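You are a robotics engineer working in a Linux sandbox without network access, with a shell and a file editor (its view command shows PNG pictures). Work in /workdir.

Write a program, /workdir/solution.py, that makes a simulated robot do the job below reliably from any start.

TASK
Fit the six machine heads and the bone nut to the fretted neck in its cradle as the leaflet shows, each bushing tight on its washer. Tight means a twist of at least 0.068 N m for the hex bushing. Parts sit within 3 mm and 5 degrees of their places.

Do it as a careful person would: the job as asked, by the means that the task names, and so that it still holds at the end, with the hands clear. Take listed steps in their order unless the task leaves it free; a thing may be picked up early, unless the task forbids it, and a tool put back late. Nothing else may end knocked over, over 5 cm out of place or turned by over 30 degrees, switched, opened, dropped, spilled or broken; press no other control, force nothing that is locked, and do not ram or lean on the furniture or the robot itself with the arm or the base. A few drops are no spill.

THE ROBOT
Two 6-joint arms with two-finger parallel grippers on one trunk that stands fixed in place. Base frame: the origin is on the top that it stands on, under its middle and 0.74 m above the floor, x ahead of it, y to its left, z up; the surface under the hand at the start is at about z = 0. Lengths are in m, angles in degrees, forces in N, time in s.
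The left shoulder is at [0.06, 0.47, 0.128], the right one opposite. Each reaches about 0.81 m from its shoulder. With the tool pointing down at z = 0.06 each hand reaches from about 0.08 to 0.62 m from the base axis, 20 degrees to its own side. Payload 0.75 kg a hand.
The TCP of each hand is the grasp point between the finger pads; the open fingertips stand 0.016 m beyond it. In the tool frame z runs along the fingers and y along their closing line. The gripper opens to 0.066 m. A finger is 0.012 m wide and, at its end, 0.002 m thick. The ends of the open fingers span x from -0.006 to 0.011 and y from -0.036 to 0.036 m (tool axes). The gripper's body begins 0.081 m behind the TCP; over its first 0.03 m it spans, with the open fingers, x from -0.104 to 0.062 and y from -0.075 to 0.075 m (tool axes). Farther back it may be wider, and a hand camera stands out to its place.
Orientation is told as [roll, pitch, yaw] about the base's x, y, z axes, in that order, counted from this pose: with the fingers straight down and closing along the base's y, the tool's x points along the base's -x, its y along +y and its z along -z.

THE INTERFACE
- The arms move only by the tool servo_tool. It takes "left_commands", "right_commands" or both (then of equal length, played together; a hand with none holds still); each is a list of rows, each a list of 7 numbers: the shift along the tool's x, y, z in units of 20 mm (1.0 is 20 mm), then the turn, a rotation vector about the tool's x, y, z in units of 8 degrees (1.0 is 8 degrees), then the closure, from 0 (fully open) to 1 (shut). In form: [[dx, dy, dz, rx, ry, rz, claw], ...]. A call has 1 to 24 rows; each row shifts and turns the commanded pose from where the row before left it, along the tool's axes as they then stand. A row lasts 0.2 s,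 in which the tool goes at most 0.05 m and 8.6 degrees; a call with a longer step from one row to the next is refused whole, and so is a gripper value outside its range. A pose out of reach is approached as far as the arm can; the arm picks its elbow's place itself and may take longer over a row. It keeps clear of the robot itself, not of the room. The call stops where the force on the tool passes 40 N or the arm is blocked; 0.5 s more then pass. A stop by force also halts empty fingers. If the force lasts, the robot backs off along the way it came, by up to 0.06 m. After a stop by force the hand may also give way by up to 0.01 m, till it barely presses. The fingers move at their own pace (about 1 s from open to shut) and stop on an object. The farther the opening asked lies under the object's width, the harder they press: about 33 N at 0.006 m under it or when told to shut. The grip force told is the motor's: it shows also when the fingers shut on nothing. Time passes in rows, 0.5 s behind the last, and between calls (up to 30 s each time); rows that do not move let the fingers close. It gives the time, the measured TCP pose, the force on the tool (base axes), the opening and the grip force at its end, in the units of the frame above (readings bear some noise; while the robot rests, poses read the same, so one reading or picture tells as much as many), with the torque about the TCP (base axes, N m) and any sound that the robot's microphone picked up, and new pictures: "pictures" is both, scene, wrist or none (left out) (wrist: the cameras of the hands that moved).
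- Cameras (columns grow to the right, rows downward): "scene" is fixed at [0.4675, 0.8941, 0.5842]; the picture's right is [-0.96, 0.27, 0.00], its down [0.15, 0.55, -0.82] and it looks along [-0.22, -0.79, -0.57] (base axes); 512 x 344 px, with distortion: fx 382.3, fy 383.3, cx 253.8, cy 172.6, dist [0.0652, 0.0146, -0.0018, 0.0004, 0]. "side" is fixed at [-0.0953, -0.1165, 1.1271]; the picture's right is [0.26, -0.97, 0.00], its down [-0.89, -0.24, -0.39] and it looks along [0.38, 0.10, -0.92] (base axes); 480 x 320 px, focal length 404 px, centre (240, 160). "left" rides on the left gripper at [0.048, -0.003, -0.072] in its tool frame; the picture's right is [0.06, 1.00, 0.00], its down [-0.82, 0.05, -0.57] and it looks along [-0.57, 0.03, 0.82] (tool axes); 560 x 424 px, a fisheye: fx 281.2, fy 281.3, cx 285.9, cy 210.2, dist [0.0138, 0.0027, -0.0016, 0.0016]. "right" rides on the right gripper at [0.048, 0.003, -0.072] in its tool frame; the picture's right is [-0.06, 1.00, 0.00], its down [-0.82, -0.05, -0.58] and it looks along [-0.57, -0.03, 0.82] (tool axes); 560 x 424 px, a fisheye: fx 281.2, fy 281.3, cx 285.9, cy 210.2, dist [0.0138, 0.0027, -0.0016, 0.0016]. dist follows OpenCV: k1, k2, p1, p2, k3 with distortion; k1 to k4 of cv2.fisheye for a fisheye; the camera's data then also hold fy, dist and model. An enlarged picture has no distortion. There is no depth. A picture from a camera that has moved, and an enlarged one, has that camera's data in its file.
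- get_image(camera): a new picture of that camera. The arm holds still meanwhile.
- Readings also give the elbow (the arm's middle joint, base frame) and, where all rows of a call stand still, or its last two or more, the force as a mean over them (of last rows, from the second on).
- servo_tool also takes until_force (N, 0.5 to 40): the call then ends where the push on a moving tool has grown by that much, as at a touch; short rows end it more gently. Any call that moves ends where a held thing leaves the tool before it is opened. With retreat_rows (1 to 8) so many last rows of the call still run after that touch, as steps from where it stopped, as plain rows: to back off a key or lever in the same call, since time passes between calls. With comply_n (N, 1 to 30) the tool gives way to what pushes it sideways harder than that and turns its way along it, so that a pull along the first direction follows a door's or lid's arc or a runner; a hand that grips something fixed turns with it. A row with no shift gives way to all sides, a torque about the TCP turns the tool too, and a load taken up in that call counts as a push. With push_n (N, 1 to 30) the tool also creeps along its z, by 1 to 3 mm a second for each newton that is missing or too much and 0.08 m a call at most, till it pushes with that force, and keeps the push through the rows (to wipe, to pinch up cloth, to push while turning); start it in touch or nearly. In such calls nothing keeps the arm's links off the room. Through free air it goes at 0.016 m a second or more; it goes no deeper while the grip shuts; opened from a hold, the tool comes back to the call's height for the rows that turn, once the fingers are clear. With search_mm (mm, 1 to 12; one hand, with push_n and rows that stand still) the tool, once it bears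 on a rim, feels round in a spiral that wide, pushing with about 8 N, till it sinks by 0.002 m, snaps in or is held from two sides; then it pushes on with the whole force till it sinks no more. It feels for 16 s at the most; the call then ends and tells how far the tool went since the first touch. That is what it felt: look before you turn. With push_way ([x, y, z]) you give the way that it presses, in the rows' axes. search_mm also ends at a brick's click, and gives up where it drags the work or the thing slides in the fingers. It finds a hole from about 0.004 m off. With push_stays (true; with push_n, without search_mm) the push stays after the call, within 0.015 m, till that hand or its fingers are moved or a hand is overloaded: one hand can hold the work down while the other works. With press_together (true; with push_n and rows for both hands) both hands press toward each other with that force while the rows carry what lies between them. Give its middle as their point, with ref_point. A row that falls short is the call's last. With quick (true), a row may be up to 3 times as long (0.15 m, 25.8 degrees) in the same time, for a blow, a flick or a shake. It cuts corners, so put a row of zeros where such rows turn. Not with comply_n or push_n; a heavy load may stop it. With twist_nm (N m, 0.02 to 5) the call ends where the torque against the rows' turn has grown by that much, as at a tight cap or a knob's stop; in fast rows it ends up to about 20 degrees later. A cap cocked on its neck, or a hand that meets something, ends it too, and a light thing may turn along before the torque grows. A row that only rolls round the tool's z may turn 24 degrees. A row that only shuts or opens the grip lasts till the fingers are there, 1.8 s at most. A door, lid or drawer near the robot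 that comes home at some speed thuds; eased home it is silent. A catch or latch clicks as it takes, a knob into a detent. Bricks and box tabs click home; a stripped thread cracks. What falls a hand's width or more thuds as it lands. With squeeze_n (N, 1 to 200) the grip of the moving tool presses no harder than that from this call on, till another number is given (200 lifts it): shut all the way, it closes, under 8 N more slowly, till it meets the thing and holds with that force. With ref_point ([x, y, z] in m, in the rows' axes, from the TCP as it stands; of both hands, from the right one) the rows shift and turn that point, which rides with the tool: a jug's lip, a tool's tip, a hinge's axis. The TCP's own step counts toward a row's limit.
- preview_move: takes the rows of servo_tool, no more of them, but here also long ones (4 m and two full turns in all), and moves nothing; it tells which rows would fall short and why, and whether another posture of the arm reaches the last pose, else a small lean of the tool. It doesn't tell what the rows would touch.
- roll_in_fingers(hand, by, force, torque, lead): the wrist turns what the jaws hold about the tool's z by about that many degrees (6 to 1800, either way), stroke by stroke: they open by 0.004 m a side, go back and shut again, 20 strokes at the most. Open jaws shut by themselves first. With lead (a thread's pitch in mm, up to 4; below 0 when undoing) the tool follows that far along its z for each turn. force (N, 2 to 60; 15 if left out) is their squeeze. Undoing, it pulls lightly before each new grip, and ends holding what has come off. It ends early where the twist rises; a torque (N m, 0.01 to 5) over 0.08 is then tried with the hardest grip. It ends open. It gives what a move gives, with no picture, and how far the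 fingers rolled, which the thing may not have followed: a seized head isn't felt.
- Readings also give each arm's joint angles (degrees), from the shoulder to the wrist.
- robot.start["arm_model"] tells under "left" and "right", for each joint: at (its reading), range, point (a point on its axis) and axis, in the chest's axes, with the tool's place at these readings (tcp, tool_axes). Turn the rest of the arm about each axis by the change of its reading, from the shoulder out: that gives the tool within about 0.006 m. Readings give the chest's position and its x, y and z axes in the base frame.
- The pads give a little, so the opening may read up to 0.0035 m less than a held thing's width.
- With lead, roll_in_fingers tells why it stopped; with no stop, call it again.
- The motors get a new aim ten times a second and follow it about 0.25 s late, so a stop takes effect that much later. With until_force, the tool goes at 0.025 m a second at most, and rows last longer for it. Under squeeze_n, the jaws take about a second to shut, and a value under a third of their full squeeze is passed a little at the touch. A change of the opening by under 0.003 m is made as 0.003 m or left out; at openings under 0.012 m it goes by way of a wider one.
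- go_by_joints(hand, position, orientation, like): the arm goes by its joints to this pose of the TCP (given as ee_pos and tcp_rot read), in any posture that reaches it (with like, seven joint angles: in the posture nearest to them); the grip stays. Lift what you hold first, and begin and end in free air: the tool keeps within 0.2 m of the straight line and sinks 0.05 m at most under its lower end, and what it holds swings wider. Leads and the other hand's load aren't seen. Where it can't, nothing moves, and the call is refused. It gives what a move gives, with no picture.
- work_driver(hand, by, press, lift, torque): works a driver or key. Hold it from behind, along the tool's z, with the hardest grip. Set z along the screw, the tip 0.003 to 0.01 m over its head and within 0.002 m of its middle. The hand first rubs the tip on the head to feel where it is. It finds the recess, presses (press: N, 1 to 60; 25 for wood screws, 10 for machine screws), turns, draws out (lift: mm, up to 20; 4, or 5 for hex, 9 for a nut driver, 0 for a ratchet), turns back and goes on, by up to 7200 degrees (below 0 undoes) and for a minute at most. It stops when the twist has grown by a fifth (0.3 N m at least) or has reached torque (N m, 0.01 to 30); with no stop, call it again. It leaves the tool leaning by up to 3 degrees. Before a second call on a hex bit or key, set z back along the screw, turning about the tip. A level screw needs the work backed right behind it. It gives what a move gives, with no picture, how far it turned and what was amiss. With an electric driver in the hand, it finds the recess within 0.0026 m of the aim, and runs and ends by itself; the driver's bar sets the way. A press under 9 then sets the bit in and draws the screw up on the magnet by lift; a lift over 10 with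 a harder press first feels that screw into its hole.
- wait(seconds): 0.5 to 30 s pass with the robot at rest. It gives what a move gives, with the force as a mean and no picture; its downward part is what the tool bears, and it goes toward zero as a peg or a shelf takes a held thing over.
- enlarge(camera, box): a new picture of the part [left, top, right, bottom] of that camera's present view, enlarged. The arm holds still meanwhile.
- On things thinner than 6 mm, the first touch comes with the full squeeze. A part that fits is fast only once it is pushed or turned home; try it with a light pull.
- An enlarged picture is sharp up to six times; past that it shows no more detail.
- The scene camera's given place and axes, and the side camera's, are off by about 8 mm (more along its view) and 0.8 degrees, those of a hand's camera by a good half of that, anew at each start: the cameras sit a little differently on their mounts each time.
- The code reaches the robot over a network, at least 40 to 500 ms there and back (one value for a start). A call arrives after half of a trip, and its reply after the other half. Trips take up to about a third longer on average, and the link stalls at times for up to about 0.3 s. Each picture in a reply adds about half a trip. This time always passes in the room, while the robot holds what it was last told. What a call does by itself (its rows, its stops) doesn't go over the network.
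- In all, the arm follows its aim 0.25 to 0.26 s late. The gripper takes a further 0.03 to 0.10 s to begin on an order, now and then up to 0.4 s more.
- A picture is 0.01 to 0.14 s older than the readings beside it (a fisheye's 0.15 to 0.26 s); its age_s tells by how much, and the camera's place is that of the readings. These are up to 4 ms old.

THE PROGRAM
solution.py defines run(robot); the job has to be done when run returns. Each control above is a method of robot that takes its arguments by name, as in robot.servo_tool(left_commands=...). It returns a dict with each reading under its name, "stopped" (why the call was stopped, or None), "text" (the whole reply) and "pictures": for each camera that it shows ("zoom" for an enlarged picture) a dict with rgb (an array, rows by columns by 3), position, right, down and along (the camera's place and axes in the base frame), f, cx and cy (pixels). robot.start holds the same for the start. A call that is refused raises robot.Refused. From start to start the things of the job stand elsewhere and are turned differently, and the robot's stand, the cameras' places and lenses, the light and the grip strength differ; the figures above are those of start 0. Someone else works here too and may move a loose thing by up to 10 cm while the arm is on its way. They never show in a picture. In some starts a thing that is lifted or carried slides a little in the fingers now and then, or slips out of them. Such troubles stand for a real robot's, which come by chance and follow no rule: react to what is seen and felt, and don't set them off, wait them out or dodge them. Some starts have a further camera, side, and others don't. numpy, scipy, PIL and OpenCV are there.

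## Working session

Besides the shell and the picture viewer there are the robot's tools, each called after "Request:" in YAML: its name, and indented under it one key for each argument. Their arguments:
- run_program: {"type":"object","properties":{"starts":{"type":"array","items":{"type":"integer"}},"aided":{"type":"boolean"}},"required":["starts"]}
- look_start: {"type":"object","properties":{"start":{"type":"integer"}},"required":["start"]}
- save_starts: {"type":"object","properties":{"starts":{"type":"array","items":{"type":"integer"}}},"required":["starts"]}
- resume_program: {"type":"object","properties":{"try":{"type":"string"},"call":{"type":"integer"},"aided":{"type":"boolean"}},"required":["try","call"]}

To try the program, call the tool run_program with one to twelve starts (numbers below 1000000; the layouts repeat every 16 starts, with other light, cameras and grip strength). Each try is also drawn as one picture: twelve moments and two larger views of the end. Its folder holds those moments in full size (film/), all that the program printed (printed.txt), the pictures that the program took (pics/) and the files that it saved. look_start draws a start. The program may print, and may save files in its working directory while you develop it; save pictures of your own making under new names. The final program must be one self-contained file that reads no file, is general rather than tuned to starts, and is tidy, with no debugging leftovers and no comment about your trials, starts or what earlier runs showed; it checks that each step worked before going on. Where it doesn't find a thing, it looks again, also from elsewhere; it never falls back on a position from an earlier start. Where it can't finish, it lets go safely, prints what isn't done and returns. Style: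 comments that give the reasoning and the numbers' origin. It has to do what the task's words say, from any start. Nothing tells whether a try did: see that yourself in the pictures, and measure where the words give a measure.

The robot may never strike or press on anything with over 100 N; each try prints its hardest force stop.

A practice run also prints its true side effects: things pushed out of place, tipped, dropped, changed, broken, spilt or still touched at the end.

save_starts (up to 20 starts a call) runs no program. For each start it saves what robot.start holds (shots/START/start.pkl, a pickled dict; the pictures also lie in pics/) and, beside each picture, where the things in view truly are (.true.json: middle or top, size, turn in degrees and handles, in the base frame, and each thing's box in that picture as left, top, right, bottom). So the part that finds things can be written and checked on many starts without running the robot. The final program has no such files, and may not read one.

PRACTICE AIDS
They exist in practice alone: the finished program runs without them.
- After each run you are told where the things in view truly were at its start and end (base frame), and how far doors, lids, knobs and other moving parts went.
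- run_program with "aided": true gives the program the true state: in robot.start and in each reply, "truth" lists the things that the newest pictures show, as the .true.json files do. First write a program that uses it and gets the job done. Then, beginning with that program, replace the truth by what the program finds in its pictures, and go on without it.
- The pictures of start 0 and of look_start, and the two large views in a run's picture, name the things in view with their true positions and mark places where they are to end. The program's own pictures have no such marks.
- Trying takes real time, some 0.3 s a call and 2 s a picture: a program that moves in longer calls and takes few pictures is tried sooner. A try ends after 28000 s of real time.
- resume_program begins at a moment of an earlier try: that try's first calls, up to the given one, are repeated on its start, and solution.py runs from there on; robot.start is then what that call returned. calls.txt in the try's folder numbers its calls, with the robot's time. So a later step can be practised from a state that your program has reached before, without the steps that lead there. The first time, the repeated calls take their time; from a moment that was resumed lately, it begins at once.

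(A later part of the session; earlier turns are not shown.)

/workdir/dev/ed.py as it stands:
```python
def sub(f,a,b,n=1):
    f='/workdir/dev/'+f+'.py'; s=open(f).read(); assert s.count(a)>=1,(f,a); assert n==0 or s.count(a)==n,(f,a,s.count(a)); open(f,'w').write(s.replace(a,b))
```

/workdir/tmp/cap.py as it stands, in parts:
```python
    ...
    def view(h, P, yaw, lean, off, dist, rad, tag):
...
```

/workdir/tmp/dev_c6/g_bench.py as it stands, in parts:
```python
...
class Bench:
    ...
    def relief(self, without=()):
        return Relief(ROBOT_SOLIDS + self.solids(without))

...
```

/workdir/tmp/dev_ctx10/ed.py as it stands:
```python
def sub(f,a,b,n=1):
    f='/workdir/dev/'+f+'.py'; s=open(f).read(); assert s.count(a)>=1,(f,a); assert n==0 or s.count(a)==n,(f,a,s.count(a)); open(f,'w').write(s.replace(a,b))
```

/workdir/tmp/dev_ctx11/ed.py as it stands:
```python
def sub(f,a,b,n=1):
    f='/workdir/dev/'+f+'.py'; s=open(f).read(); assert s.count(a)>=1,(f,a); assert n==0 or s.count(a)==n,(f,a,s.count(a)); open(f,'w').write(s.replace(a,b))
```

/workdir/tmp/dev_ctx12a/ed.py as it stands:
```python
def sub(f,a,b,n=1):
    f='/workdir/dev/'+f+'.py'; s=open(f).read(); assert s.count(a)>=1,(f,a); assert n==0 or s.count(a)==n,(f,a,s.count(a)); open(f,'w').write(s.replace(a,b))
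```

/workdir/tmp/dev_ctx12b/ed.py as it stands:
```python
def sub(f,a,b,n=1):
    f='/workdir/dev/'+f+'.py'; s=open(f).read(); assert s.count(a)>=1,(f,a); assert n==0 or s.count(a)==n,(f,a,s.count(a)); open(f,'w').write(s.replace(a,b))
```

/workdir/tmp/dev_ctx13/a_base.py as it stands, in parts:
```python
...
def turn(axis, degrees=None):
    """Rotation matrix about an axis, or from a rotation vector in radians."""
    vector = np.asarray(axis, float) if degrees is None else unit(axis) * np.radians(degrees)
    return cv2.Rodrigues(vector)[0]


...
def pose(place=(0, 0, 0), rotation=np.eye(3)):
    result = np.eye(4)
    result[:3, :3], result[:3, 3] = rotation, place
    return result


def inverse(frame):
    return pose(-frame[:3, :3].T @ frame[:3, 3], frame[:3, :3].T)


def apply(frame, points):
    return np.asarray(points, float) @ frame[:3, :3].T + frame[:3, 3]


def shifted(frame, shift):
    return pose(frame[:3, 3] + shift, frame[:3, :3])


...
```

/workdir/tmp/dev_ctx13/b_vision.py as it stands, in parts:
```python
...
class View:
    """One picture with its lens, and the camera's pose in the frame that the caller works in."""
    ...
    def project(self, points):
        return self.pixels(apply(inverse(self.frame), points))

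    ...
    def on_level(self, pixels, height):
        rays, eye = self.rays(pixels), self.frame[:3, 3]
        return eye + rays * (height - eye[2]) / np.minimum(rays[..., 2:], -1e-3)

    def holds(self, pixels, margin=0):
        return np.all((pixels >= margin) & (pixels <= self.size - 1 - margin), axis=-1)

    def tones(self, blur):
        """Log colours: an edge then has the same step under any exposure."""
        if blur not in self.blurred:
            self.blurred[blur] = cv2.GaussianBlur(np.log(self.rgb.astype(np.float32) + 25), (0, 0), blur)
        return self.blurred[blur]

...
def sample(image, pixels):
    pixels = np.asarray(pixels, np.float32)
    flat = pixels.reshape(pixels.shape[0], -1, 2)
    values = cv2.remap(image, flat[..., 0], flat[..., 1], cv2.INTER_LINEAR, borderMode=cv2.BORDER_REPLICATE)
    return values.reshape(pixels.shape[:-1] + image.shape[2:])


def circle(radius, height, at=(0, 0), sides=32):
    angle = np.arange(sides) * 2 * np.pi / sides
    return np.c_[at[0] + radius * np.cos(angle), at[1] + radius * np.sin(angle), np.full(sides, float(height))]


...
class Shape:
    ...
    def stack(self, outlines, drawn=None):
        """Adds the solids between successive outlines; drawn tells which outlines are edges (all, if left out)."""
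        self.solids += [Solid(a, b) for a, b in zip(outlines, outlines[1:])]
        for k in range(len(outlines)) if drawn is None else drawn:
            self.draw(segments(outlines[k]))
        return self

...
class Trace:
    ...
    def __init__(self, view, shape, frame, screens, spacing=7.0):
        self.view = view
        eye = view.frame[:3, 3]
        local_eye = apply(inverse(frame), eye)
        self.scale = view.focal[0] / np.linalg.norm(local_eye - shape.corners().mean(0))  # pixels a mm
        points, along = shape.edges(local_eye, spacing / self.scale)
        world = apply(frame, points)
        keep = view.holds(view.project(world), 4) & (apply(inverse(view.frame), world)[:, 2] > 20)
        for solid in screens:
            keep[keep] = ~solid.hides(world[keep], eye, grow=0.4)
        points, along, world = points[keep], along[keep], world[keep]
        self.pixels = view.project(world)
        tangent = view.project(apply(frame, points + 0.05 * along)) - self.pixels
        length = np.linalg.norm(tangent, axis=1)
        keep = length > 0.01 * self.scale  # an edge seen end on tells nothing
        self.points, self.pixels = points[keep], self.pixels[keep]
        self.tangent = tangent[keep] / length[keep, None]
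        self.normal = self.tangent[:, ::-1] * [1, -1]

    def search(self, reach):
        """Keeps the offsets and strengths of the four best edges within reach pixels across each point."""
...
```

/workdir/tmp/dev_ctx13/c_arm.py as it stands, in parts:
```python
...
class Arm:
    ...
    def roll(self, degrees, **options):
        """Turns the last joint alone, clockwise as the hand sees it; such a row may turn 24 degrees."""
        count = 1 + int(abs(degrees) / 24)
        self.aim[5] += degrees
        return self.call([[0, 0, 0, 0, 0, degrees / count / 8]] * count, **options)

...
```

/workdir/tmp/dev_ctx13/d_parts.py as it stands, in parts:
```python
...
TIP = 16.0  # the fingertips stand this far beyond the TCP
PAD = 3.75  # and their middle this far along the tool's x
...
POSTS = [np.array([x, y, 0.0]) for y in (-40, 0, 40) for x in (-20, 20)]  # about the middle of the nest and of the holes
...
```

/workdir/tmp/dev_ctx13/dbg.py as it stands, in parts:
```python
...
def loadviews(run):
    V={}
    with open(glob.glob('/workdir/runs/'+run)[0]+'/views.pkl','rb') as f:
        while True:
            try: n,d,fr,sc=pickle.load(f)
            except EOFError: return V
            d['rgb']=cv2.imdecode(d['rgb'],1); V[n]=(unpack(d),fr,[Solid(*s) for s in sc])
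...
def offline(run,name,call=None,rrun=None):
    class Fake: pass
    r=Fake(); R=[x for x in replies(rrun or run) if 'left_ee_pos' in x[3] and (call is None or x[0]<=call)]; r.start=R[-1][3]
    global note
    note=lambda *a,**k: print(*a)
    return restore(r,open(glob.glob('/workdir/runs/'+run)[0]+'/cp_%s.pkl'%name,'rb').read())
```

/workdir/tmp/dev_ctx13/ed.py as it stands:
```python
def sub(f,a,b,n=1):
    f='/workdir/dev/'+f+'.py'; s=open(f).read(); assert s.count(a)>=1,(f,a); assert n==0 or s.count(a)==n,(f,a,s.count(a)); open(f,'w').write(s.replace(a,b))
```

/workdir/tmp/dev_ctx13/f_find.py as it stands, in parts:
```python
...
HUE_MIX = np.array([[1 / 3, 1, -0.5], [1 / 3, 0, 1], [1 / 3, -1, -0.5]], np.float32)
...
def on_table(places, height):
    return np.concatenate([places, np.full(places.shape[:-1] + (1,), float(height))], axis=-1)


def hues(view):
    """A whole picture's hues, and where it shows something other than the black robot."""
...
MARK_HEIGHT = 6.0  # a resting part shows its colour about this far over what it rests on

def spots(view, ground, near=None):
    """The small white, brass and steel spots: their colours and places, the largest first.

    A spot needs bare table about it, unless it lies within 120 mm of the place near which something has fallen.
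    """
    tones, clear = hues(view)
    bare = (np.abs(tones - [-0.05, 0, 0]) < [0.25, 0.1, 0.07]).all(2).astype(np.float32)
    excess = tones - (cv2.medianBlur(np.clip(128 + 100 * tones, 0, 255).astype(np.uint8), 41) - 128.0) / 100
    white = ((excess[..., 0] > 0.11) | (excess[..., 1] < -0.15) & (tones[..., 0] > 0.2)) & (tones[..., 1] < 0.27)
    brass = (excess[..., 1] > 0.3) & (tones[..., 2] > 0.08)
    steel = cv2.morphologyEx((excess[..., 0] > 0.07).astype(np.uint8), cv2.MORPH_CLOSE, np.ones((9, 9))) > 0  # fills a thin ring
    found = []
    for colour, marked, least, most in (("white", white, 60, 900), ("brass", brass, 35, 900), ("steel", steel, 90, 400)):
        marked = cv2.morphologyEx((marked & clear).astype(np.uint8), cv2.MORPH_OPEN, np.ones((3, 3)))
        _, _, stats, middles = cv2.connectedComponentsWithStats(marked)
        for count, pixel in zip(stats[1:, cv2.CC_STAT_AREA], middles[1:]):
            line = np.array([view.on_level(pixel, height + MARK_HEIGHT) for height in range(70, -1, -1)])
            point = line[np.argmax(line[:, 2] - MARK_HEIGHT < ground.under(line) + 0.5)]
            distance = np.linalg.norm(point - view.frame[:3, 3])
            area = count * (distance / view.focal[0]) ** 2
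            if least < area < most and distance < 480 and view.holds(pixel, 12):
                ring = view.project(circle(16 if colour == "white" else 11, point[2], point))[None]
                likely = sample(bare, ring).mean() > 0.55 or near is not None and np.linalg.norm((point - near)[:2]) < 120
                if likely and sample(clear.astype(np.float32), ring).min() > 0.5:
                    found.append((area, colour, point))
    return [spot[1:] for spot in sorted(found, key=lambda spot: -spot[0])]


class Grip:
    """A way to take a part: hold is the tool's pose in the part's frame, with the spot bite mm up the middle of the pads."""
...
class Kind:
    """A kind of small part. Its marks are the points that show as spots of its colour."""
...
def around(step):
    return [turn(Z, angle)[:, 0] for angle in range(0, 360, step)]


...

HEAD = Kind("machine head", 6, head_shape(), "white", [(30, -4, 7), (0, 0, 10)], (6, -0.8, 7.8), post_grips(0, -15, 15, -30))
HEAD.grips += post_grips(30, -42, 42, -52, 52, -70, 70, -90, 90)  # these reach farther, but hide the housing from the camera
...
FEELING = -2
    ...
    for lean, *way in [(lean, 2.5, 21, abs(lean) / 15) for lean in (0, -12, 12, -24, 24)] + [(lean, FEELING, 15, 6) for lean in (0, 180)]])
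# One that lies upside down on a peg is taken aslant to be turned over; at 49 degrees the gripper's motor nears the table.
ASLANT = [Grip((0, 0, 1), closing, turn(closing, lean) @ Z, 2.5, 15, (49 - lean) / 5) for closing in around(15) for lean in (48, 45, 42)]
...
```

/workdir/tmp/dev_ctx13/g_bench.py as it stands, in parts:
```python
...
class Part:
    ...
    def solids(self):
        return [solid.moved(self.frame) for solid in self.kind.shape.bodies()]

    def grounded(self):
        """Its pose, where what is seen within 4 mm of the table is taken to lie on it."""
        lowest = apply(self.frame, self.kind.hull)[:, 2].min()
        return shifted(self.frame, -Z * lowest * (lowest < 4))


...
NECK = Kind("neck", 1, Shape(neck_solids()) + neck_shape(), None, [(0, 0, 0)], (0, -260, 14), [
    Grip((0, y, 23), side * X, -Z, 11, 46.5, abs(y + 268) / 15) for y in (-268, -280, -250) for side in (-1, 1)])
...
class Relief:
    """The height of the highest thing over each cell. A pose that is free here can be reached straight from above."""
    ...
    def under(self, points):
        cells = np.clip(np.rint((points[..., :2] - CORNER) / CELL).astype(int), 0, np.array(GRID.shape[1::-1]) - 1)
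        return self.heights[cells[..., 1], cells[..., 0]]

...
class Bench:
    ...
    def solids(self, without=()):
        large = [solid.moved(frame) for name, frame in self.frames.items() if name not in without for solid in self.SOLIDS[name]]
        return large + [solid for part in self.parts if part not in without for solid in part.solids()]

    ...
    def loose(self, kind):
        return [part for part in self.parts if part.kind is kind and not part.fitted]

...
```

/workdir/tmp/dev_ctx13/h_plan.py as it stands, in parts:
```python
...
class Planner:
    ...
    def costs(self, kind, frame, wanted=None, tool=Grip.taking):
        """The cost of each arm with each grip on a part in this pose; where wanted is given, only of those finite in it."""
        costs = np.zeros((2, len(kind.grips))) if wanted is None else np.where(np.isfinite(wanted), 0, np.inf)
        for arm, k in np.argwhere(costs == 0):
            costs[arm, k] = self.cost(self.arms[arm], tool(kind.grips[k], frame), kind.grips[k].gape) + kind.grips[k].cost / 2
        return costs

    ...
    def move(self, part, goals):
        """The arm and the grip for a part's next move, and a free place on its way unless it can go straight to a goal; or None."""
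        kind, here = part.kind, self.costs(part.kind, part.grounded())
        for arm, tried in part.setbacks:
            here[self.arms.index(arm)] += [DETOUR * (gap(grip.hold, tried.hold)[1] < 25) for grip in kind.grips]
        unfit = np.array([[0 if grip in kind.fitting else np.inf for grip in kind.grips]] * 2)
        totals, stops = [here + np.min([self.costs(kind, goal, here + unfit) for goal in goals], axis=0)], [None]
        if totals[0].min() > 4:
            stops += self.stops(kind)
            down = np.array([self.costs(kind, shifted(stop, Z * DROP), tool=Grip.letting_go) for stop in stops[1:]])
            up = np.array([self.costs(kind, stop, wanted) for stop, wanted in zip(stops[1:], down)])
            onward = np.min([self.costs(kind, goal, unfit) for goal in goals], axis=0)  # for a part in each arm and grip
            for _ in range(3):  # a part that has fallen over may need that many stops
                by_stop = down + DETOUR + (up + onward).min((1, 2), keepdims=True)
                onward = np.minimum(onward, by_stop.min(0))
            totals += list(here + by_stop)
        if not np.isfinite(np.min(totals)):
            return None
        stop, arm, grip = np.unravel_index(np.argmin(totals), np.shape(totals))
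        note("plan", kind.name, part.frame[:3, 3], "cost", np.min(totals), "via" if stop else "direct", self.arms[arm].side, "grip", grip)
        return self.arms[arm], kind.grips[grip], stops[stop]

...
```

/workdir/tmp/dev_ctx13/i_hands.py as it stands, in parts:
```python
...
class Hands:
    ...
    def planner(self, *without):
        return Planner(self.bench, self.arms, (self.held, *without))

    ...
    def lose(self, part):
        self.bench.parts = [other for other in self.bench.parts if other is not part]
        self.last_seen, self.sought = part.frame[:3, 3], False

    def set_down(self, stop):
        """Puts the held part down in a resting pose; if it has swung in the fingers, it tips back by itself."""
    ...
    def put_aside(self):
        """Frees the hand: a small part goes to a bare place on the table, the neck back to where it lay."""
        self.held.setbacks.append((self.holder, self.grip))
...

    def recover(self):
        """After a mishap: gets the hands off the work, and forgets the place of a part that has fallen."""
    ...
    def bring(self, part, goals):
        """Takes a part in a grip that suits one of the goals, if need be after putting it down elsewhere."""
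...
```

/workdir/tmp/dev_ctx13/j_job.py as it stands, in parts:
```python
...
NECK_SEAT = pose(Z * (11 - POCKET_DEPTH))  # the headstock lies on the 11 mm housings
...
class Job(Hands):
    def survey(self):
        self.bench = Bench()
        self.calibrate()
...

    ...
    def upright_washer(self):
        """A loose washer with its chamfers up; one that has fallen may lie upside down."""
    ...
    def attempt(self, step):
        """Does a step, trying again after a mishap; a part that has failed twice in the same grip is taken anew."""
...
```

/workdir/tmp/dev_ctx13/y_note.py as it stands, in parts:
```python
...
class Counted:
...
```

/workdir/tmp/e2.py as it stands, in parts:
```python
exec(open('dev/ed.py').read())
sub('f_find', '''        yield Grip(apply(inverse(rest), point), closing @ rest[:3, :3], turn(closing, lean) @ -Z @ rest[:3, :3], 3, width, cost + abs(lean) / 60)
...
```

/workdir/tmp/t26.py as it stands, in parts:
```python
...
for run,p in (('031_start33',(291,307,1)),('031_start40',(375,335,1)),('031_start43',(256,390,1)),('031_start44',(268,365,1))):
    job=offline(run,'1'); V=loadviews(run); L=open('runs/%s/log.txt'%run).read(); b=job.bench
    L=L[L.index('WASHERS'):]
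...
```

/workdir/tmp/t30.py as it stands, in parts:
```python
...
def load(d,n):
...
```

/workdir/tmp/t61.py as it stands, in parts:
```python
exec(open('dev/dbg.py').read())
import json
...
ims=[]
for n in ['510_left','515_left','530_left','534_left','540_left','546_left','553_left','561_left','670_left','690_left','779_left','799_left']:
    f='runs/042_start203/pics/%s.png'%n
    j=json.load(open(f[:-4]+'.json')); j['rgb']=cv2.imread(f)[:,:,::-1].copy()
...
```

View /workdir/tmp/a.png

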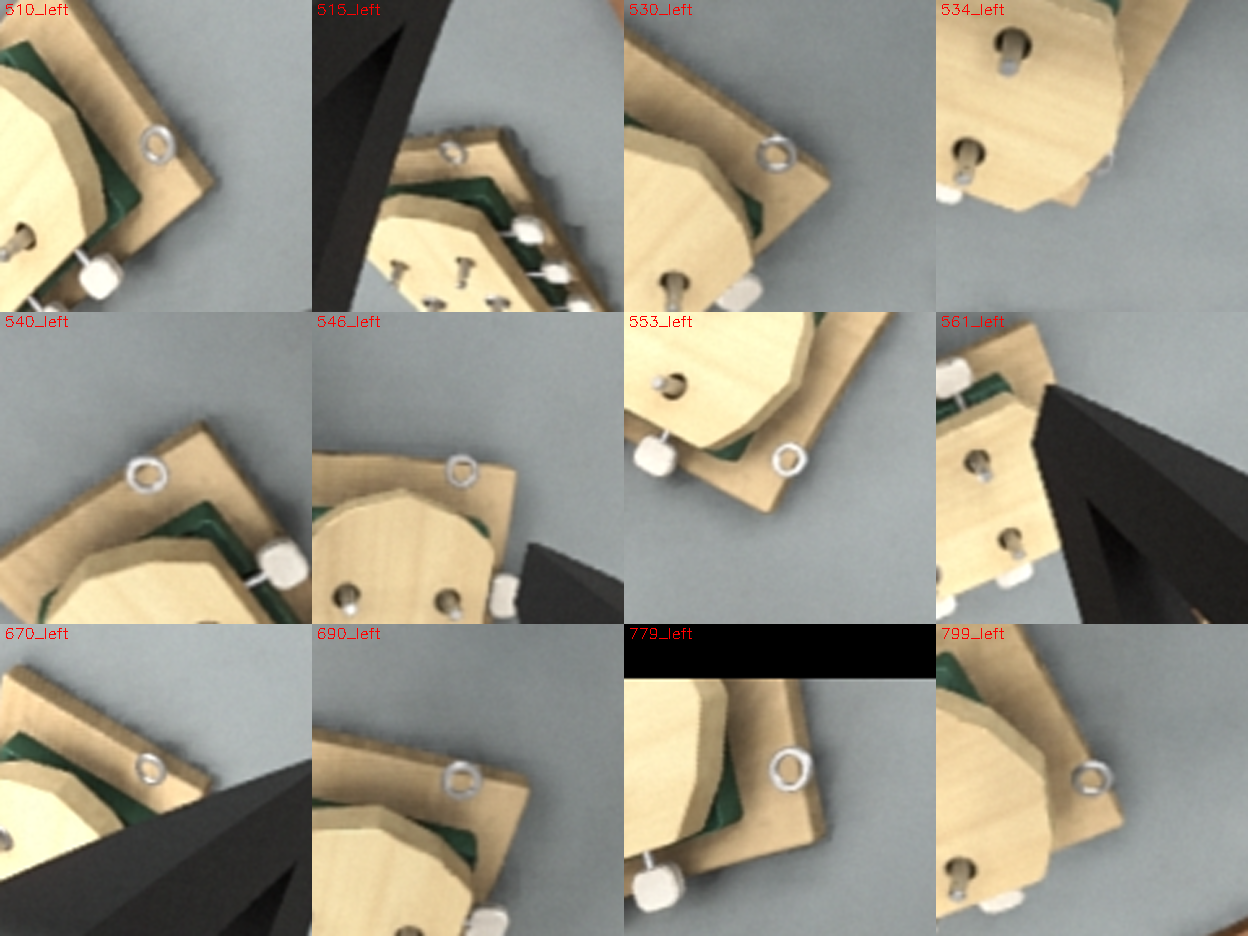

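```bash
cd /workdir && grep -l "spot steel" runs/03[2-9]*/log.txt runs/040*/log.txt 2>/dev/null | while read f; do echo $f $(grep "spot steel" $f | awk '{for(i=1;i<=NF;i++) if($i=="washer" && $(i+1)>0.76) print $NF}' | head -8); done; cat > tmp/ring.py <<'EOF'
def rings(view):
    """The pixels of what may be a washer, the likeliest first."""
    reach, round_ = 400, circle(1, 0, sides=12)[:, :2]
    places = view.frame[:2, 3] + np.stack(np.meshgrid(*[np.arange(-reach, reach, 1.0)] * 2), axis=-1)
    pixels = view.project(on_table(places, 20))
    above = sample(view.tones(0.5) @ HUE_MIX, pixels)

    def unlike(way, radius):
        a, b = (np.roll(above, -np.rint(way * r).astype(int), (1, 0)) for r in (6, radius))
        return np.linalg.norm(a - b, axis=2)
    steps = np.sort([np.minimum(unlike(way, 2), unlike(way, 10)) for way in round_], axis=0)
    score = steps[2] * view.holds(pixels, 12)
    peaks = (score == cv2.dilate(score, np.ones((15, 15)))) & (score > 0.03)
    order=np.argsort(-score[peaks])
    return pixels[peaks][order], score[peaks][order]
EOF
cat > tmp/t62.py <<'EOF'
exec(open('dev/dbg.py').read()); exec(open('tmp/ring.py').read())
import json
W=np.array([324,133,15.]); ims=[]
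for n in ['510_left','515_left','530_left','540_left','546_left','553_left','670_left','690_left','779_left','799_left','602_right','567_left']:
    f='runs/042_start203/pics/%s.png'%n
    j=json.load(open(f[:-4]+'.json')); j['rgb']=cv2.imread(f)[:,:,::-1].copy()
    v=View(j); t=time.time(); px,sc=rings(v); t=time.time()-t
    print(n,len(px),sc[:14].round(2),'%.2fs'%t)
    im=v.rgb.copy()
    for k,(p,s) in enumerate(list(zip(px,sc))[:14]):
        cv2.circle(im,tuple(p.astype(int).tolist()),11,(255,0,0),1); cv2.putText(im,'%d'%(100*s),(int(p[0])+11,int(p[1])),0,0.45,(255,0,0))
    ims.append(im)
cv2.imwrite('tmp/a.png',np.vstack([np.hstack(ims[k:k+3]) for k in (0,3,6)])[:,:,::-1])
EOF
python3 tmp/t62.py
```

```text
runs/032_start106/log.txt
runs/032_start111/log.txt
runs/033_start101/log.txt #57 #107 #110 #112 #114 #118 #123
runs/033_start106/log.txt #50 #55 #61 #64 #69 #70 #76 #77
runs/033_start111/log.txt #52 #60 #66 #73 #74 #80 #86
runs/033_start97/log.txt #51 #62 #69 #71 #81 #86 #92 #101
runs/034_start101/log.txt #55
runs/034_start103/log.txt
runs/034_start106/log.txt #49 #53 #57 #61 #69 #77 #83 #86
runs/034_start111/log.txt #52 #59
runs/034_start96/log.txt
runs/035_start103/log.txt #66 #85 #107
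runs/035_start106/log.txt #61
runs/035_start111/log.txt #83 #84 #87 #96 #98 #100
runs/035_start97/log.txt #68
runs/036_start103/log.txt #64 #90 #116 #142 #166
runs/036_start106/log.txt #63 #87 #106 #124 #148 #172 #196
runs/036_start111/log.txt #69 #95 #121 #147 #172 #198
runs/036_start97/log.txt #68 #95 #122 #150 #177 #204
runs/039_start164/log.txt
510_left 157 [0.29 0.28 0.26 0.25 0.25 0.24 0.22 0.2  0.18 0.18 0.18 0.17 0.16 0.16] 0.46s
515_left 127 [0.34 0.3  0.29 0.24 0.2  0.2  0.2  0.2  0.19 0.17 0.16 0.16 0.15 0.15] 0.38s
530_left 148 [0.27 0.24 0.22 0.21 0.21 0.19 0.18 0.18 0.18 0.16 0.16 0.16 0.16 0.15] 0.37s
540_left 128 [0.31 0.3  0.28 0.26 0.23 0.23 0.21 0.21 0.19 0.17 0.15 0.15 0.14 0.14] 0.36s
546_left 133 [0.28 0.26 0.23 0.2  0.2  0.19 0.19 0.18 0.18 0.17 0.17 0.17 0.17 0.17] 0.37s
553_left 146 [0.27 0.26 0.26 0.25 0.24 0.23 0.2  0.19 0.18 0.16 0.15 0.14 0.14 0.14] 0.38s
670_left 119 [0.31 0.29 0.28 0.25 0.22 0.18 0.17 0.17 0.17 0.16 0.15 0.15 0.14 0.14] 0.40s
690_left 126 [0.28 0.25 0.23 0.23 0.22 0.22 0.21 0.18 0.18 0.17 0.17 0.17 0.16 0.16] 0.37s
779_left 112 [0.31 0.29 0.26 0.23 0.18 0.18 0.18 0.17 0.16 0.16 0.15 0.14 0.14 0.13] 0.38s
799_left 119 [0.3  0.28 0.24 0.24 0.21 0.2  0.2  0.2  0.19 0.19 0.18 0.17 0.16 0.15] 0.38s
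602_right 199 [0.23 0.23 0.23 0.21 0.21 0.2  0.2  0.2  0.2  0.18 0.18 0.18 0.17 0.16] 0.38s
567_left 167 [0.29 0.24 0.24 0.24 0.2  0.16 0.16 0.16 0.16 0.16 0.15 0.15 0.14 0.13] 0.39s
```

View /workdir/tmp/a.png

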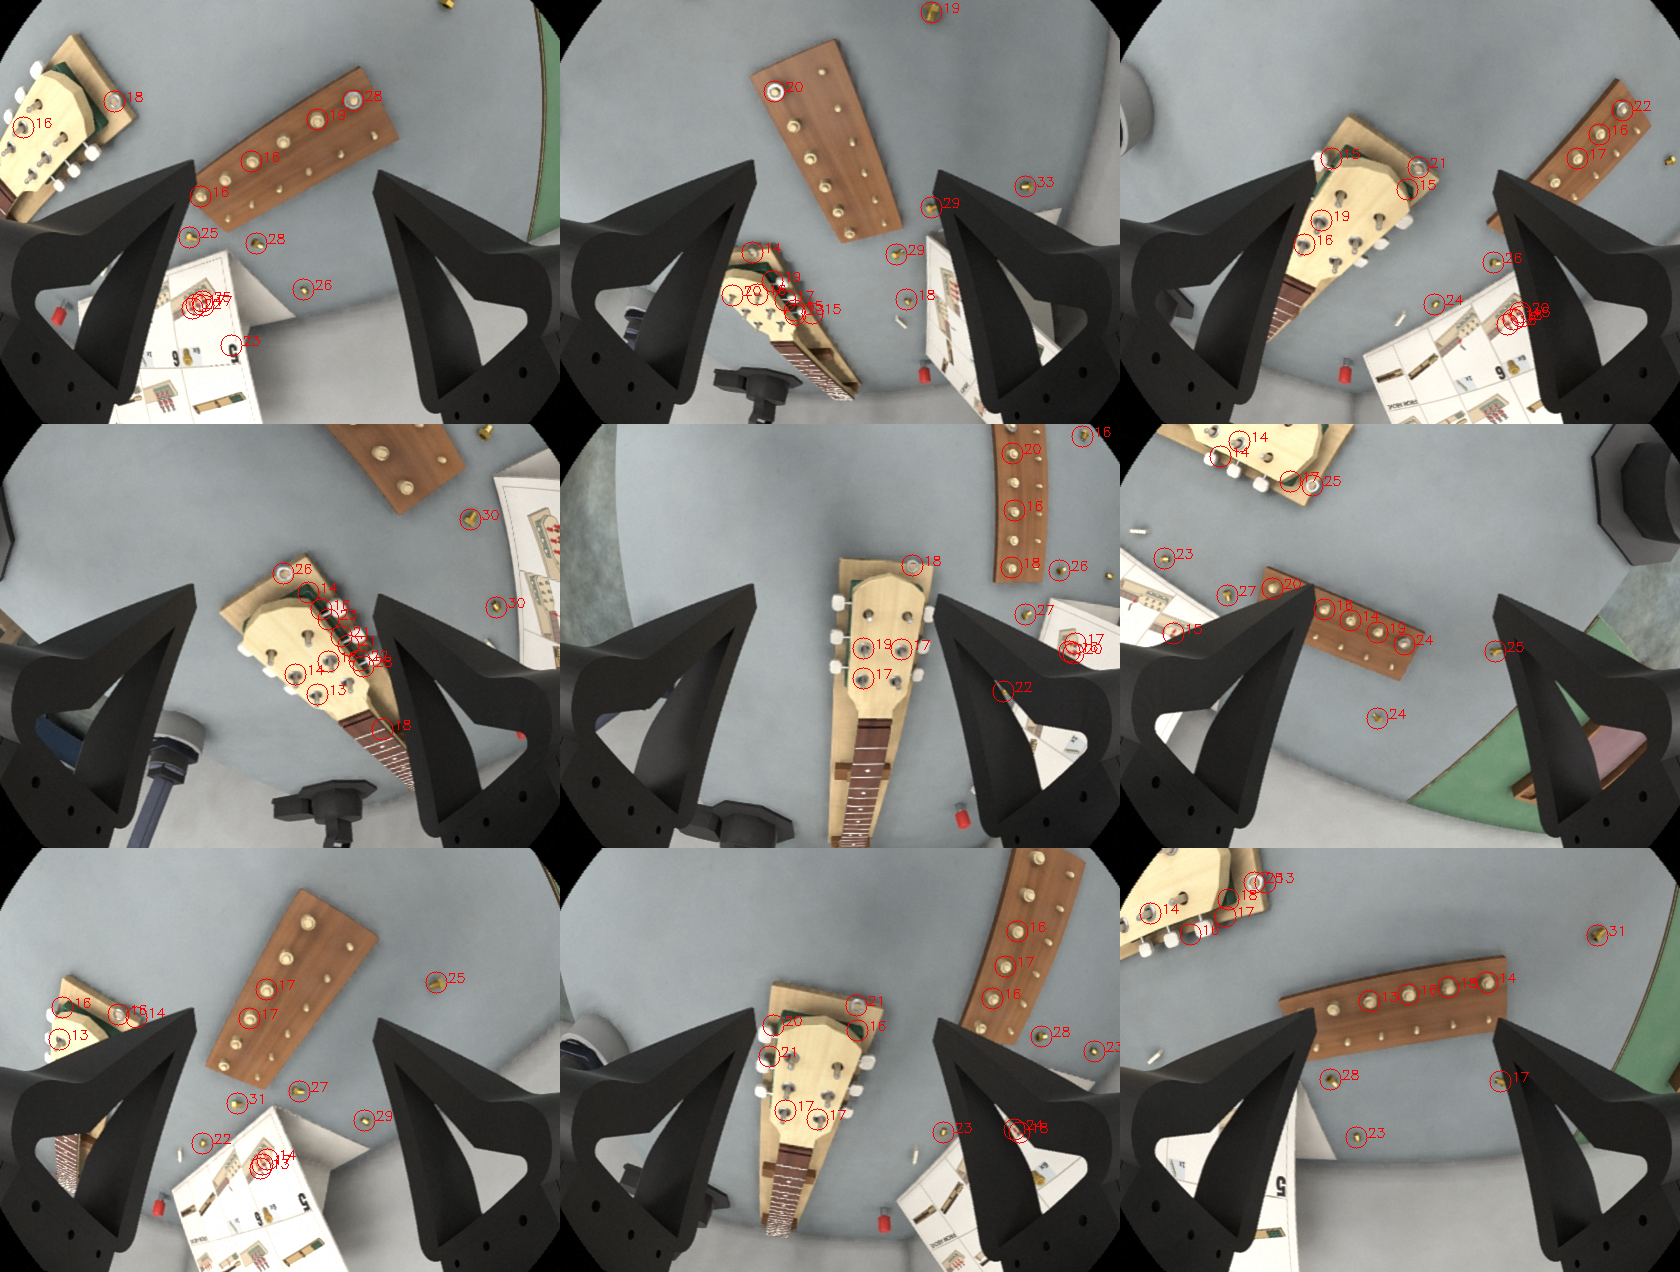

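```bash
cd /workdir && cat > tmp/ring.py <<'EOF'
def rings(view, tones):
    """The pixels of what may be a washer, the likeliest first."""
    places = view.frame[:2, 3] + np.stack(np.meshgrid(*[np.arange(-380, 380.0)] * 2), axis=-1)
    pixels = view.project(on_table(places, 20))
    above = sample(tones, pixels)
    steps = []
    for way in circle(1, 0, sides=12)[:, :2]:
        inside, ring, outside = (np.roll(above, -np.rint(way * radius).astype(int), (1, 0)) for radius in (2, 6, 10))
        steel = (ring[..., 0] > -0.2) & (ring[..., 1] < 0.3)
        steps.append(np.minimum(np.linalg.norm(ring - inside, axis=2), np.linalg.norm(ring - outside, axis=2)) * steel)
    score = np.sort(steps, axis=0)[3] * view.holds(pixels, 12)
    peaks = (score == cv2.dilate(score, np.ones((15, 15)))) & (score > 0.04)
    order=np.argsort(-score[peaks])
    return pixels[peaks][order], score[peaks][order]
EOF
cat > tmp/t63.py <<'EOF'
exec(open('dev/dbg.py').read()); exec(open('tmp/ring.py').read())
import json,re
ims=[]
def show(v,W,name,tol):
    px,sc=rings(v,hues(v)[0]); d=np.linalg.norm(px-v.project(W),axis=1) if len(px) else np.array([99.])
    k=np.argmin(d); print(name,'peaks',len(px),'rank',k if d[k]<tol else None,'score %.2f'%(sc[k] if d[k]<tol else 0),'dist %d'%np.linalg.norm(W-v.frame[:3,3]))
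    im=v.rgb.copy()
    for p,s in zip(px,sc):
        cv2.circle(im,tuple(p.astype(int).tolist()),11,(255,0,0),1); cv2.putText(im,'%d'%(100*s),(int(p[0])+11,int(p[1])),0,0.45,(255,0,0))
    ims.append(im)
for n in ['510_left','515_left','530_left','546_left','670_left','799_left']:
    f='runs/042_start203/pics/%s.png'%n
    j=json.load(open(f[:-4]+'.json')); j['rgb']=cv2.imread(f)[:,:,::-1].copy()
    show(View(j),np.array([324,133,15.]),n,22)
for run in ['036_start103','036_start106','036_start111','036_start97','033_start101']:
    V=loadviews(run); last=None; c=0
    for l in open('runs/%s/log.txt'%run):
        m=re.search(r'lookout #(\d+)',l)
        if m: last=int(m.group(1))
        m=re.search(r'spot steel \[.*?\] washer (\S+) \d+ \[(.*?)\]',l)
        if m and float(m.group(1))>0.8 and c<4:
            c+=1; show(V[last][0],np.array(m.group(2).split(),float),run+' %d z=%s'%(last,m.group(2).split()[2]),6)
sel=ims[:3]+ims[6::3][:6]
cv2.imwrite('tmp/a.png',np.vstack([np.hstack(sel[k:k+3]) for k in (0,3,6)])[:,:,::-1])
EOF
python3 tmp/t63.py
```

```text
510_left peaks 39 rank 1 score 0.18 dist 275
515_left peaks 17 rank 1 score 0.16 dist 358
530_left peaks 38 rank 1 score 0.19 dist 254
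546_left peaks 30 rank 2 score 0.16 dist 309
670_left peaks 26 rank 1 score 0.16 dist 310
799_left peaks 25 rank 0 score 0.14 dist 259
036_start103 63 z=1.05 peaks 35 rank 0 score 0.29 dist 269
036_start103 89 z=0.43 peaks 17 rank 0 score 0.19 dist 262
036_start103 115 z=0.46 peaks 35 rank 0 score 0.29 dist 269
036_start103 141 z=0.56 peaks 20 rank 1 score 0.18 dist 262
036_start106 62 z=0.69 peaks 26 rank 0 score 0.18 dist 269
036_start106 86 z=1.76 peaks 28 rank 13 score 0.07 dist 271
036_start106 105 z=0.76 peaks 32 rank 0 score 0.14 dist 267
036_start106 123 z=0.65 peaks 32 rank 0 score 0.32 dist 254
036_start111 66 z=1.07 peaks 23 rank 0 score 0.20 dist 270
036_start111 92 z=1.92 peaks 19 rank 0 score 0.12 dist 268
036_start111 118 z=1.13 peaks 19 rank 0 score 0.20 dist 268
036_start111 144 z=1.87 peaks 17 rank 3 score 0.09 dist 266
036_start97 67 z=1.04 peaks 32 rank 2 score 0.16 dist 265
036_start97 94 z=2.43 peaks 32 rank 7 score 0.08 dist 258
036_start97 121 z=1.31 peaks 35 rank 0 score 0.19 dist 264
036_start97 148 z=2.52 peaks 31 rank 22 score 0.05 dist 261
033_start101 54 z=1.5 peaks 25 rank 0 score 0.19 dist 262
033_start101 105 z=-0.21 peaks 29 rank 0 score 0.15 dist 252
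033_start101 108 z=-0.36 peaks 24 rank 8 score 0.09 dist 264
033_start101 111 z=-0.76 peaks 25 rank 0 score 0.19 dist 332
```

View /workdir/tmp/a.png

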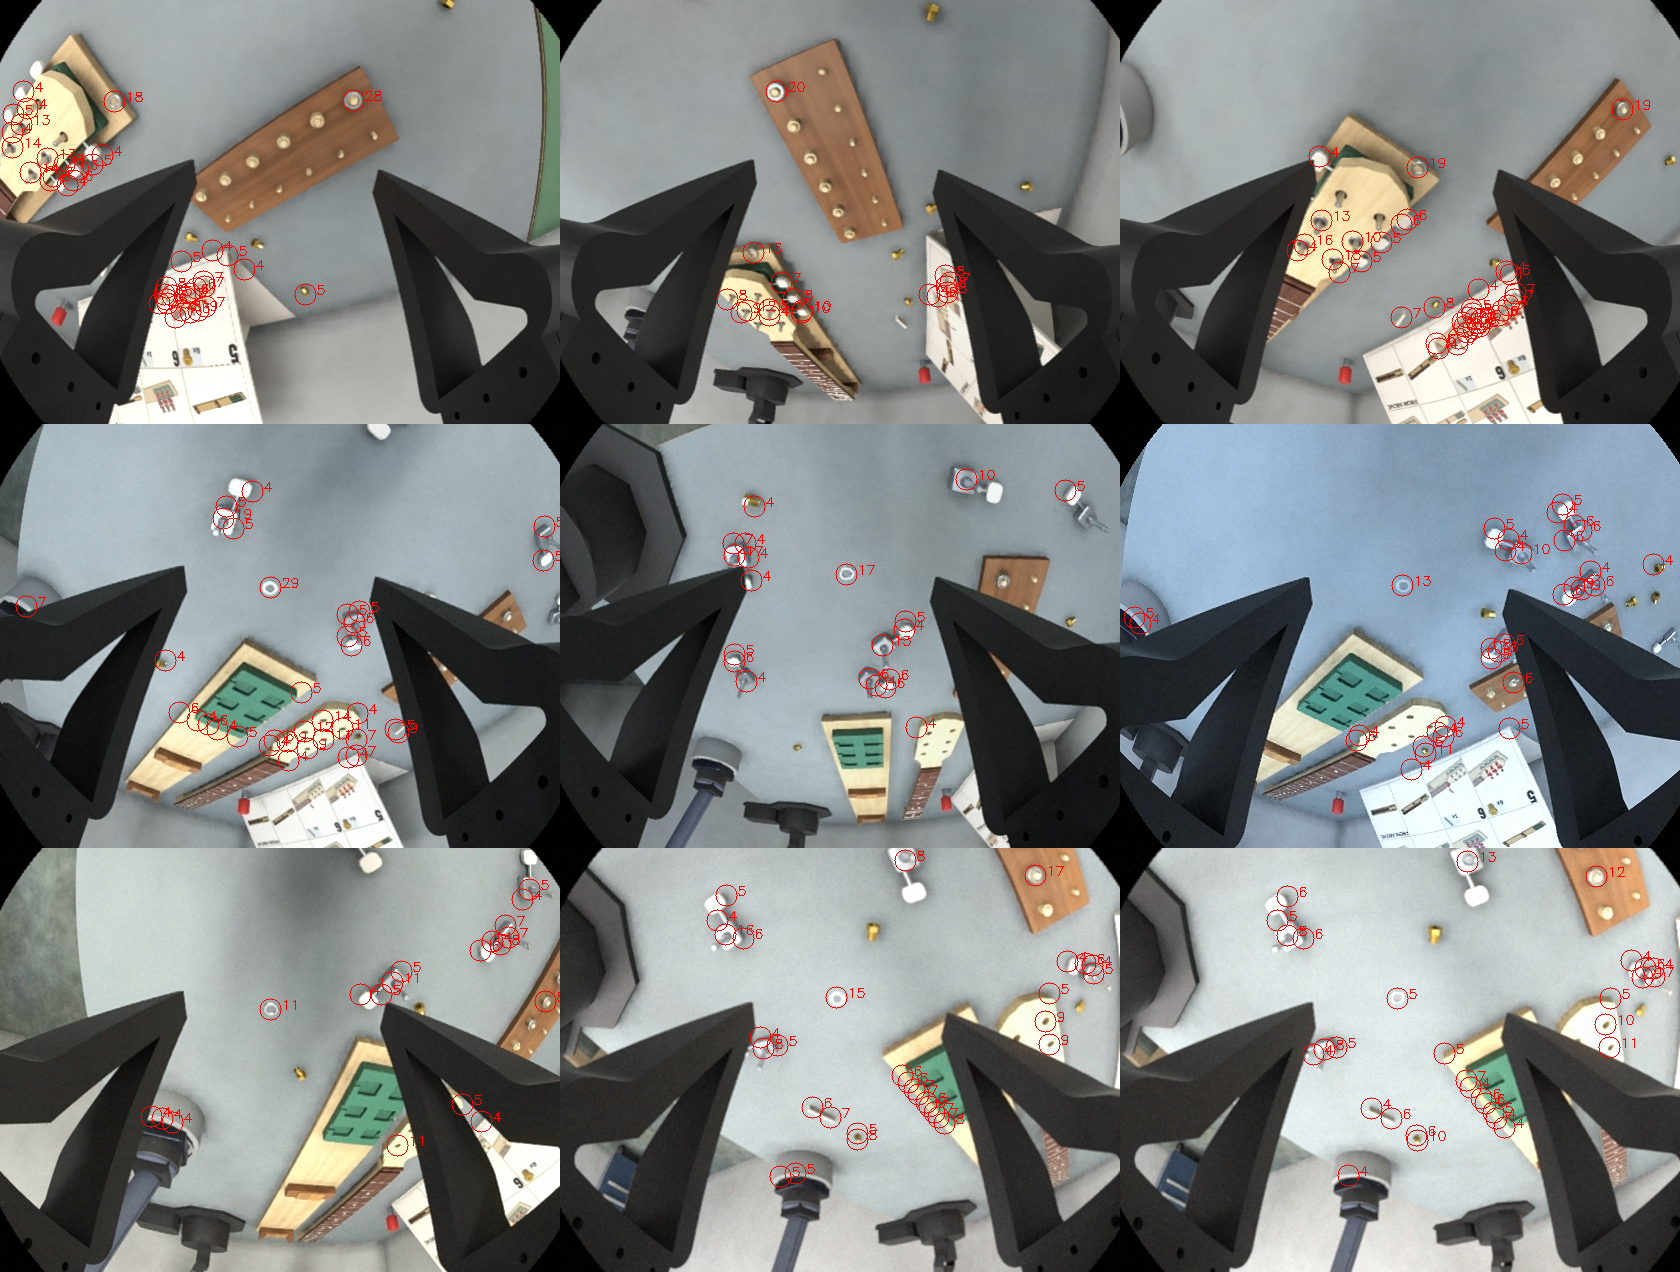

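```bash
cd /workdir && cat > tmp/e3.py <<'EOF'
exec(open('dev/ed.py').read())
sub('f_find', '''def spots(view, ground, near=None):
''', '''def place_of(view, pixel, ground, rise=MARK_HEIGHT):
    """The place of a mark on the line of sight to what shows rise mm over the ground."""
    line = np.array([view.on_level(pixel, height + rise) for height in range(70, -1, -1)])
    return view.on_level(pixel, line[np.argmax(line[:, 2] - rise < ground.under(line) + 0.5), 2] - rise + MARK_HEIGHT)


def rings(view, ground):
    """The places of steel rings. On pale wood a washer makes no bright spot, but differs from what lies in it and about it."""
    places = view.frame[:2, 3] + np.stack(np.meshgrid(*[np.arange(-380, 380.0)] * 2), axis=-1)
    pixels = view.project(on_table(places, 20))  # on any level from the table to the headstock, its size then comes out about right
    above, steps = sample(hues(view)[0], pixels), []
    for way in circle(1, 0, sides=12)[:, :2]:
        inside, ring, outside = (np.roll(above, -np.rint(way * radius).astype(int), (1, 0)) for radius in (2, 6, 10))
        steel = (ring[..., 0] > -0.2) & (ring[..., 1] < 0.3)
        steps.append(np.linalg.norm([ring - inside, ring - outside], axis=3).min(0) * steel)
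    score = np.sort(steps, axis=0)[3] * view.holds(pixels, 12)  # the step that holds three quarters of the way round
    peaks = (score == cv2.dilate(score, np.ones((15, 15)))) & (score > 0.1)
    return [("steel", place_of(view, pixel, ground, 1.0)) for pixel in pixels[peaks][np.argsort(-score[peaks])[:12]]]


def spots(view, ground, near=None):
''')
sub('f_find', '''            line = np.array([view.on_level(pixel, height + MARK_HEIGHT) for height in range(70, -1, -1)])
            point = line[np.argmax(line[:, 2] - MARK_HEIGHT < ground.under(line) + 0.5)]
''', '''            point = place_of(view, pixel, ground)
''')
sub('f_find', '''HEAD = Kind("machine head"''', '''def corner_grip(closing, lean):
    """A leaning grip on a washer that lies close by something tall: it is pinched 1 mm inside the fingertips' lower corner."""
    approach = turn(closing, lean) @ -Z
    up, side = -Z * np.sign(approach[2]), np.cross(closing, approach)
    side *= -np.sign(side @ up)
    return Grip(0.5 * Z + (2 - side @ up) * up + 2 * approach - 4 * side, closing, approach, FEELING, 15, 8 - 6 * side @ up)


HEAD = Kind("machine head"''')
sub('f_find', '''# One that lies upside down on a peg''', '''WASHER.grips += [corner_grip(closing, lean + over) for closing in around(15) for lean in (-35, -20, 20, 35) for over in (0, 180)]
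# One that lies upside down on a peg''')
sub('g_bench', '''        eye = view.frame[:3, 3]
        for colour, point in spots(view, Relief(self.solids([*self.parts, "leaflet", "wall"]), margin=0), near):
''', '''        eye, ground = view.frame[:3, 3], Relief(self.solids([*self.parts, "leaflet", "wall"]), margin=0)
        for colour, point in (rings(view, ground) if WASHER in kinds else []) + spots(view, ground, near):
''')
sub('g_bench', '''    def grounded(self):
        """Its pose, where what is seen within 4 mm of the table is taken to lie on it."""
        lowest = apply(self.frame, self.kind.hull)[:, 2].min()
        return shifted(self.frame, -Z * lowest * (lowest < 4))
''', '''    def grounded(self, relief):
        """Its pose, where what is seen within 4 mm of the table or of a top under it is taken to lie on that."""
        lowest = apply(self.frame, self.kind.hull)[:, 2].min()
        over = lowest if lowest < 4 else lowest - relief.under(self.frame[:3, 3])
        return shifted(self.frame, -Z * over * (lowest < 4 or abs(over) < 4))
''')
sub('h_plan', 'part.grounded()', 'part.grounded(self.tight)')
EOF
python3 tmp/e3.py && grep -n "grounded" dev/*.py && cat > tmp/t64.py <<'EOF'
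exec(open('dev/dbg.py').read())
job=offline('040_start187','7',400)
note=lambda *a,**k: None
nest=job.bench.frames['nest']; print(nest[:3,3])
g=WASHER.grips[-1]; print(len(WASHER.grips), g.spot, g.cost)
for g in WASHER.grips[-8:]:
    c=apply(g.hold,[[PAD-5,0,TIP],[PAD+5,0,TIP]]); print(c.round(1).tolist(), round(g.cost,1))
pl=job.planner(); ground=Relief(job.bench.solids([*job.bench.parts,'leaflet','wall']),margin=0)
old=len(WASHER.fitting)
t=time.time()
for y in range(110,-70,-8):
    row=''
    for x in range(-84,85,8):
        p=apply(nest,[x,y,0]); p[2]=ground.under(p)
        c=pl.costs(WASHER,pose(p+Z*0.0)) if abs(x)>30 or y>50 or True else None
        row+=' .' if np.isfinite(c[:,:old]).any() else ' L' if np.isfinite(c).any() else ' #'
    print('%4d'%y,row)
    if time.time()-t>50: break
part=Part(WASHER,pose(apply(nest,[27,86,-14.5]))); job.bench.parts.append(part)
goals=[job.bench.frames['neck']@pose(POSTS[0]+Z*18.5,turn(Z,a)) for a in range(0,360,30)]
t=time.time(); m=job.planner(part).move(part,goals); print(time.time()-t, m and (m[0].side,WASHER.grips.index(m[1]),m[2] is not None and m[2][:3,3]))
EOF
python3 tmp/t64.py
```

```text
dev/g_bench.py:14:    def grounded(self, relief):
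dev/h_plan.py:60:        kind, here = part.kind, self.costs(part.kind, part.grounded(self.tight))
[298.79  46.04  26.87]
360 [-1.14 -4.27 -2.73] 11.441458618106275
[[-1.9, -7.1, 8.2], [0.2, 0.8, 2.5]] 11.4
[[1.9, 7.1, -7.2], [-0.2, -0.8, -1.5]] 11.4
[[-2.2, -8.2, 5.9], [0.2, 0.9, 2.5]] 10.1
[[2.2, 8.2, -4.9], [-0.2, -0.9, -1.5]] 10.1
[[-0.2, -0.9, 2.5], [2.2, 8.2, 5.9]] 10.1
[[0.2, 0.9, -1.5], [-2.2, -8.2, -4.9]] 10.1
[[-0.2, -0.8, 2.5], [1.9, 7.1, 8.2]] 11.4
[[0.2, 0.8, -1.5], [-1.9, -7.1, -7.2]] 11.4
 110  . . . . . . . . . . . . . . . . . . . . . .
 102  . . . . . . . . . . . . . . . . . . . . . .
  94  . . . . . . # # # # # # # # # # # . . . . .
  86  . . . . # . . L L # # # # L L . . . . . . .
  78  . . . # # . # # # # . . # # # L . . # . . .
  70  . . . # # # # # . . . . . . . # . . # . . .
  62  . . L # # # # . . . . . . . . . # # # . . .
  54  . . . # # # # . . . . . . . . . # # # . . .
  46  . . . # # # # . . . . . . . . . # # # . . .
  38  . . . # # # # . . . . . . . . . # # # . . .
  30  . . # # # # # . . . . . . . . . # # # . . .
  22  . . # # # # # . . . . . . . . . # # # L . .
  14  . . L # # # # . . . . . . . . . # # # L . .
   6  . . . # # # # . . . . . . . . . # # # L . .
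  -2  . . . # # # # . . . . . . . . . # # # . . .
 -10  . . # # # # # . . . . . . . . . # # # . . .
 -18  . . # # # # # . . . . . . . . . # # # L . .
 -26  . . L # # # # . . . . . . . . . # # # L . .
 -34  . . . # # # # . . . . . . . . . # # # L . .
 -42  . . . # # # # . . . . . . . . . # # # . . .
 -50  . . L # # # # . . . . . . . . . # # # . . .
 -58  . . L # # # # . . . . . . . . . # # # . . .
 -66  . . . # # # # . . . . . . . . # # # # . . .
6.463917970657349 ('left', 260, array([244., 212.,   0.]))
```

```bash
cd /workdir && python3 - <<'EOF'
exec(open('dev/ed.py').read())
sub('f_find','for lean in (-35, -20, 20, 35) for over in (0, 180)]','for lean in (-45, -33, -20, 20, 33, 45) for over in (0, 180)]')
EOF
cat > tmp/cg.py <<'EOF'


def run(robot):
    job = Job(Counted(robot))
    job.survey()
    nest, real = job.bench.frames["nest"], job.bench.frames["neck"]
    dummy = Part(NECK, real)
    dummy.fitted = True
    pick = int(abs(real[1, 3]) * 7) % 2
    for spot in [[(27, 84, -13), (-27, 84, -13)], [(-22, 85, -13), (36, 78, -13)]][pick]:
        def place():
            part = job.loose(WASHER)
            goal = job.bring(part, [nest @ pose(np.add(spot, Z * 3), turn(Z, a)) for a in range(0, 360, 30)])
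            job.set_down(shifted(goal, -Z * 3))
            job.lose(part)

        def fetch():
            part = job.upright_washer()
            note("FOUND", (inverse(nest) @ part.frame)[:3, 3])
            job.bring(part, [nest @ NECK_SEAT @ pose(POSTS[0] + Z * 18.5, turn(Z, a)) for a in range(0, 360, 30)])
            note("HELD OK")
            job.put_aside()
            part.fitted = True
        try:
            job.attempt(place)
            job.bench.frames["neck"] = nest @ NECK_SEAT
            job.bench.parts.append(dummy)
            for _ in range(3):
                try:
                    fetch()
                    break
                except Mishap as mishap:
                    note("MISHAP", mishap)
                    print("mishap", mishap)
                    job.recover()
            else:
                break
            job.bench.frames["neck"] = real
            job.bench.parts.remove(dummy)
        except Failed as reason:
            print("failed", reason)
            break
EOF
./mk.sh tmp/cg.py
```

```text
(no output)
```

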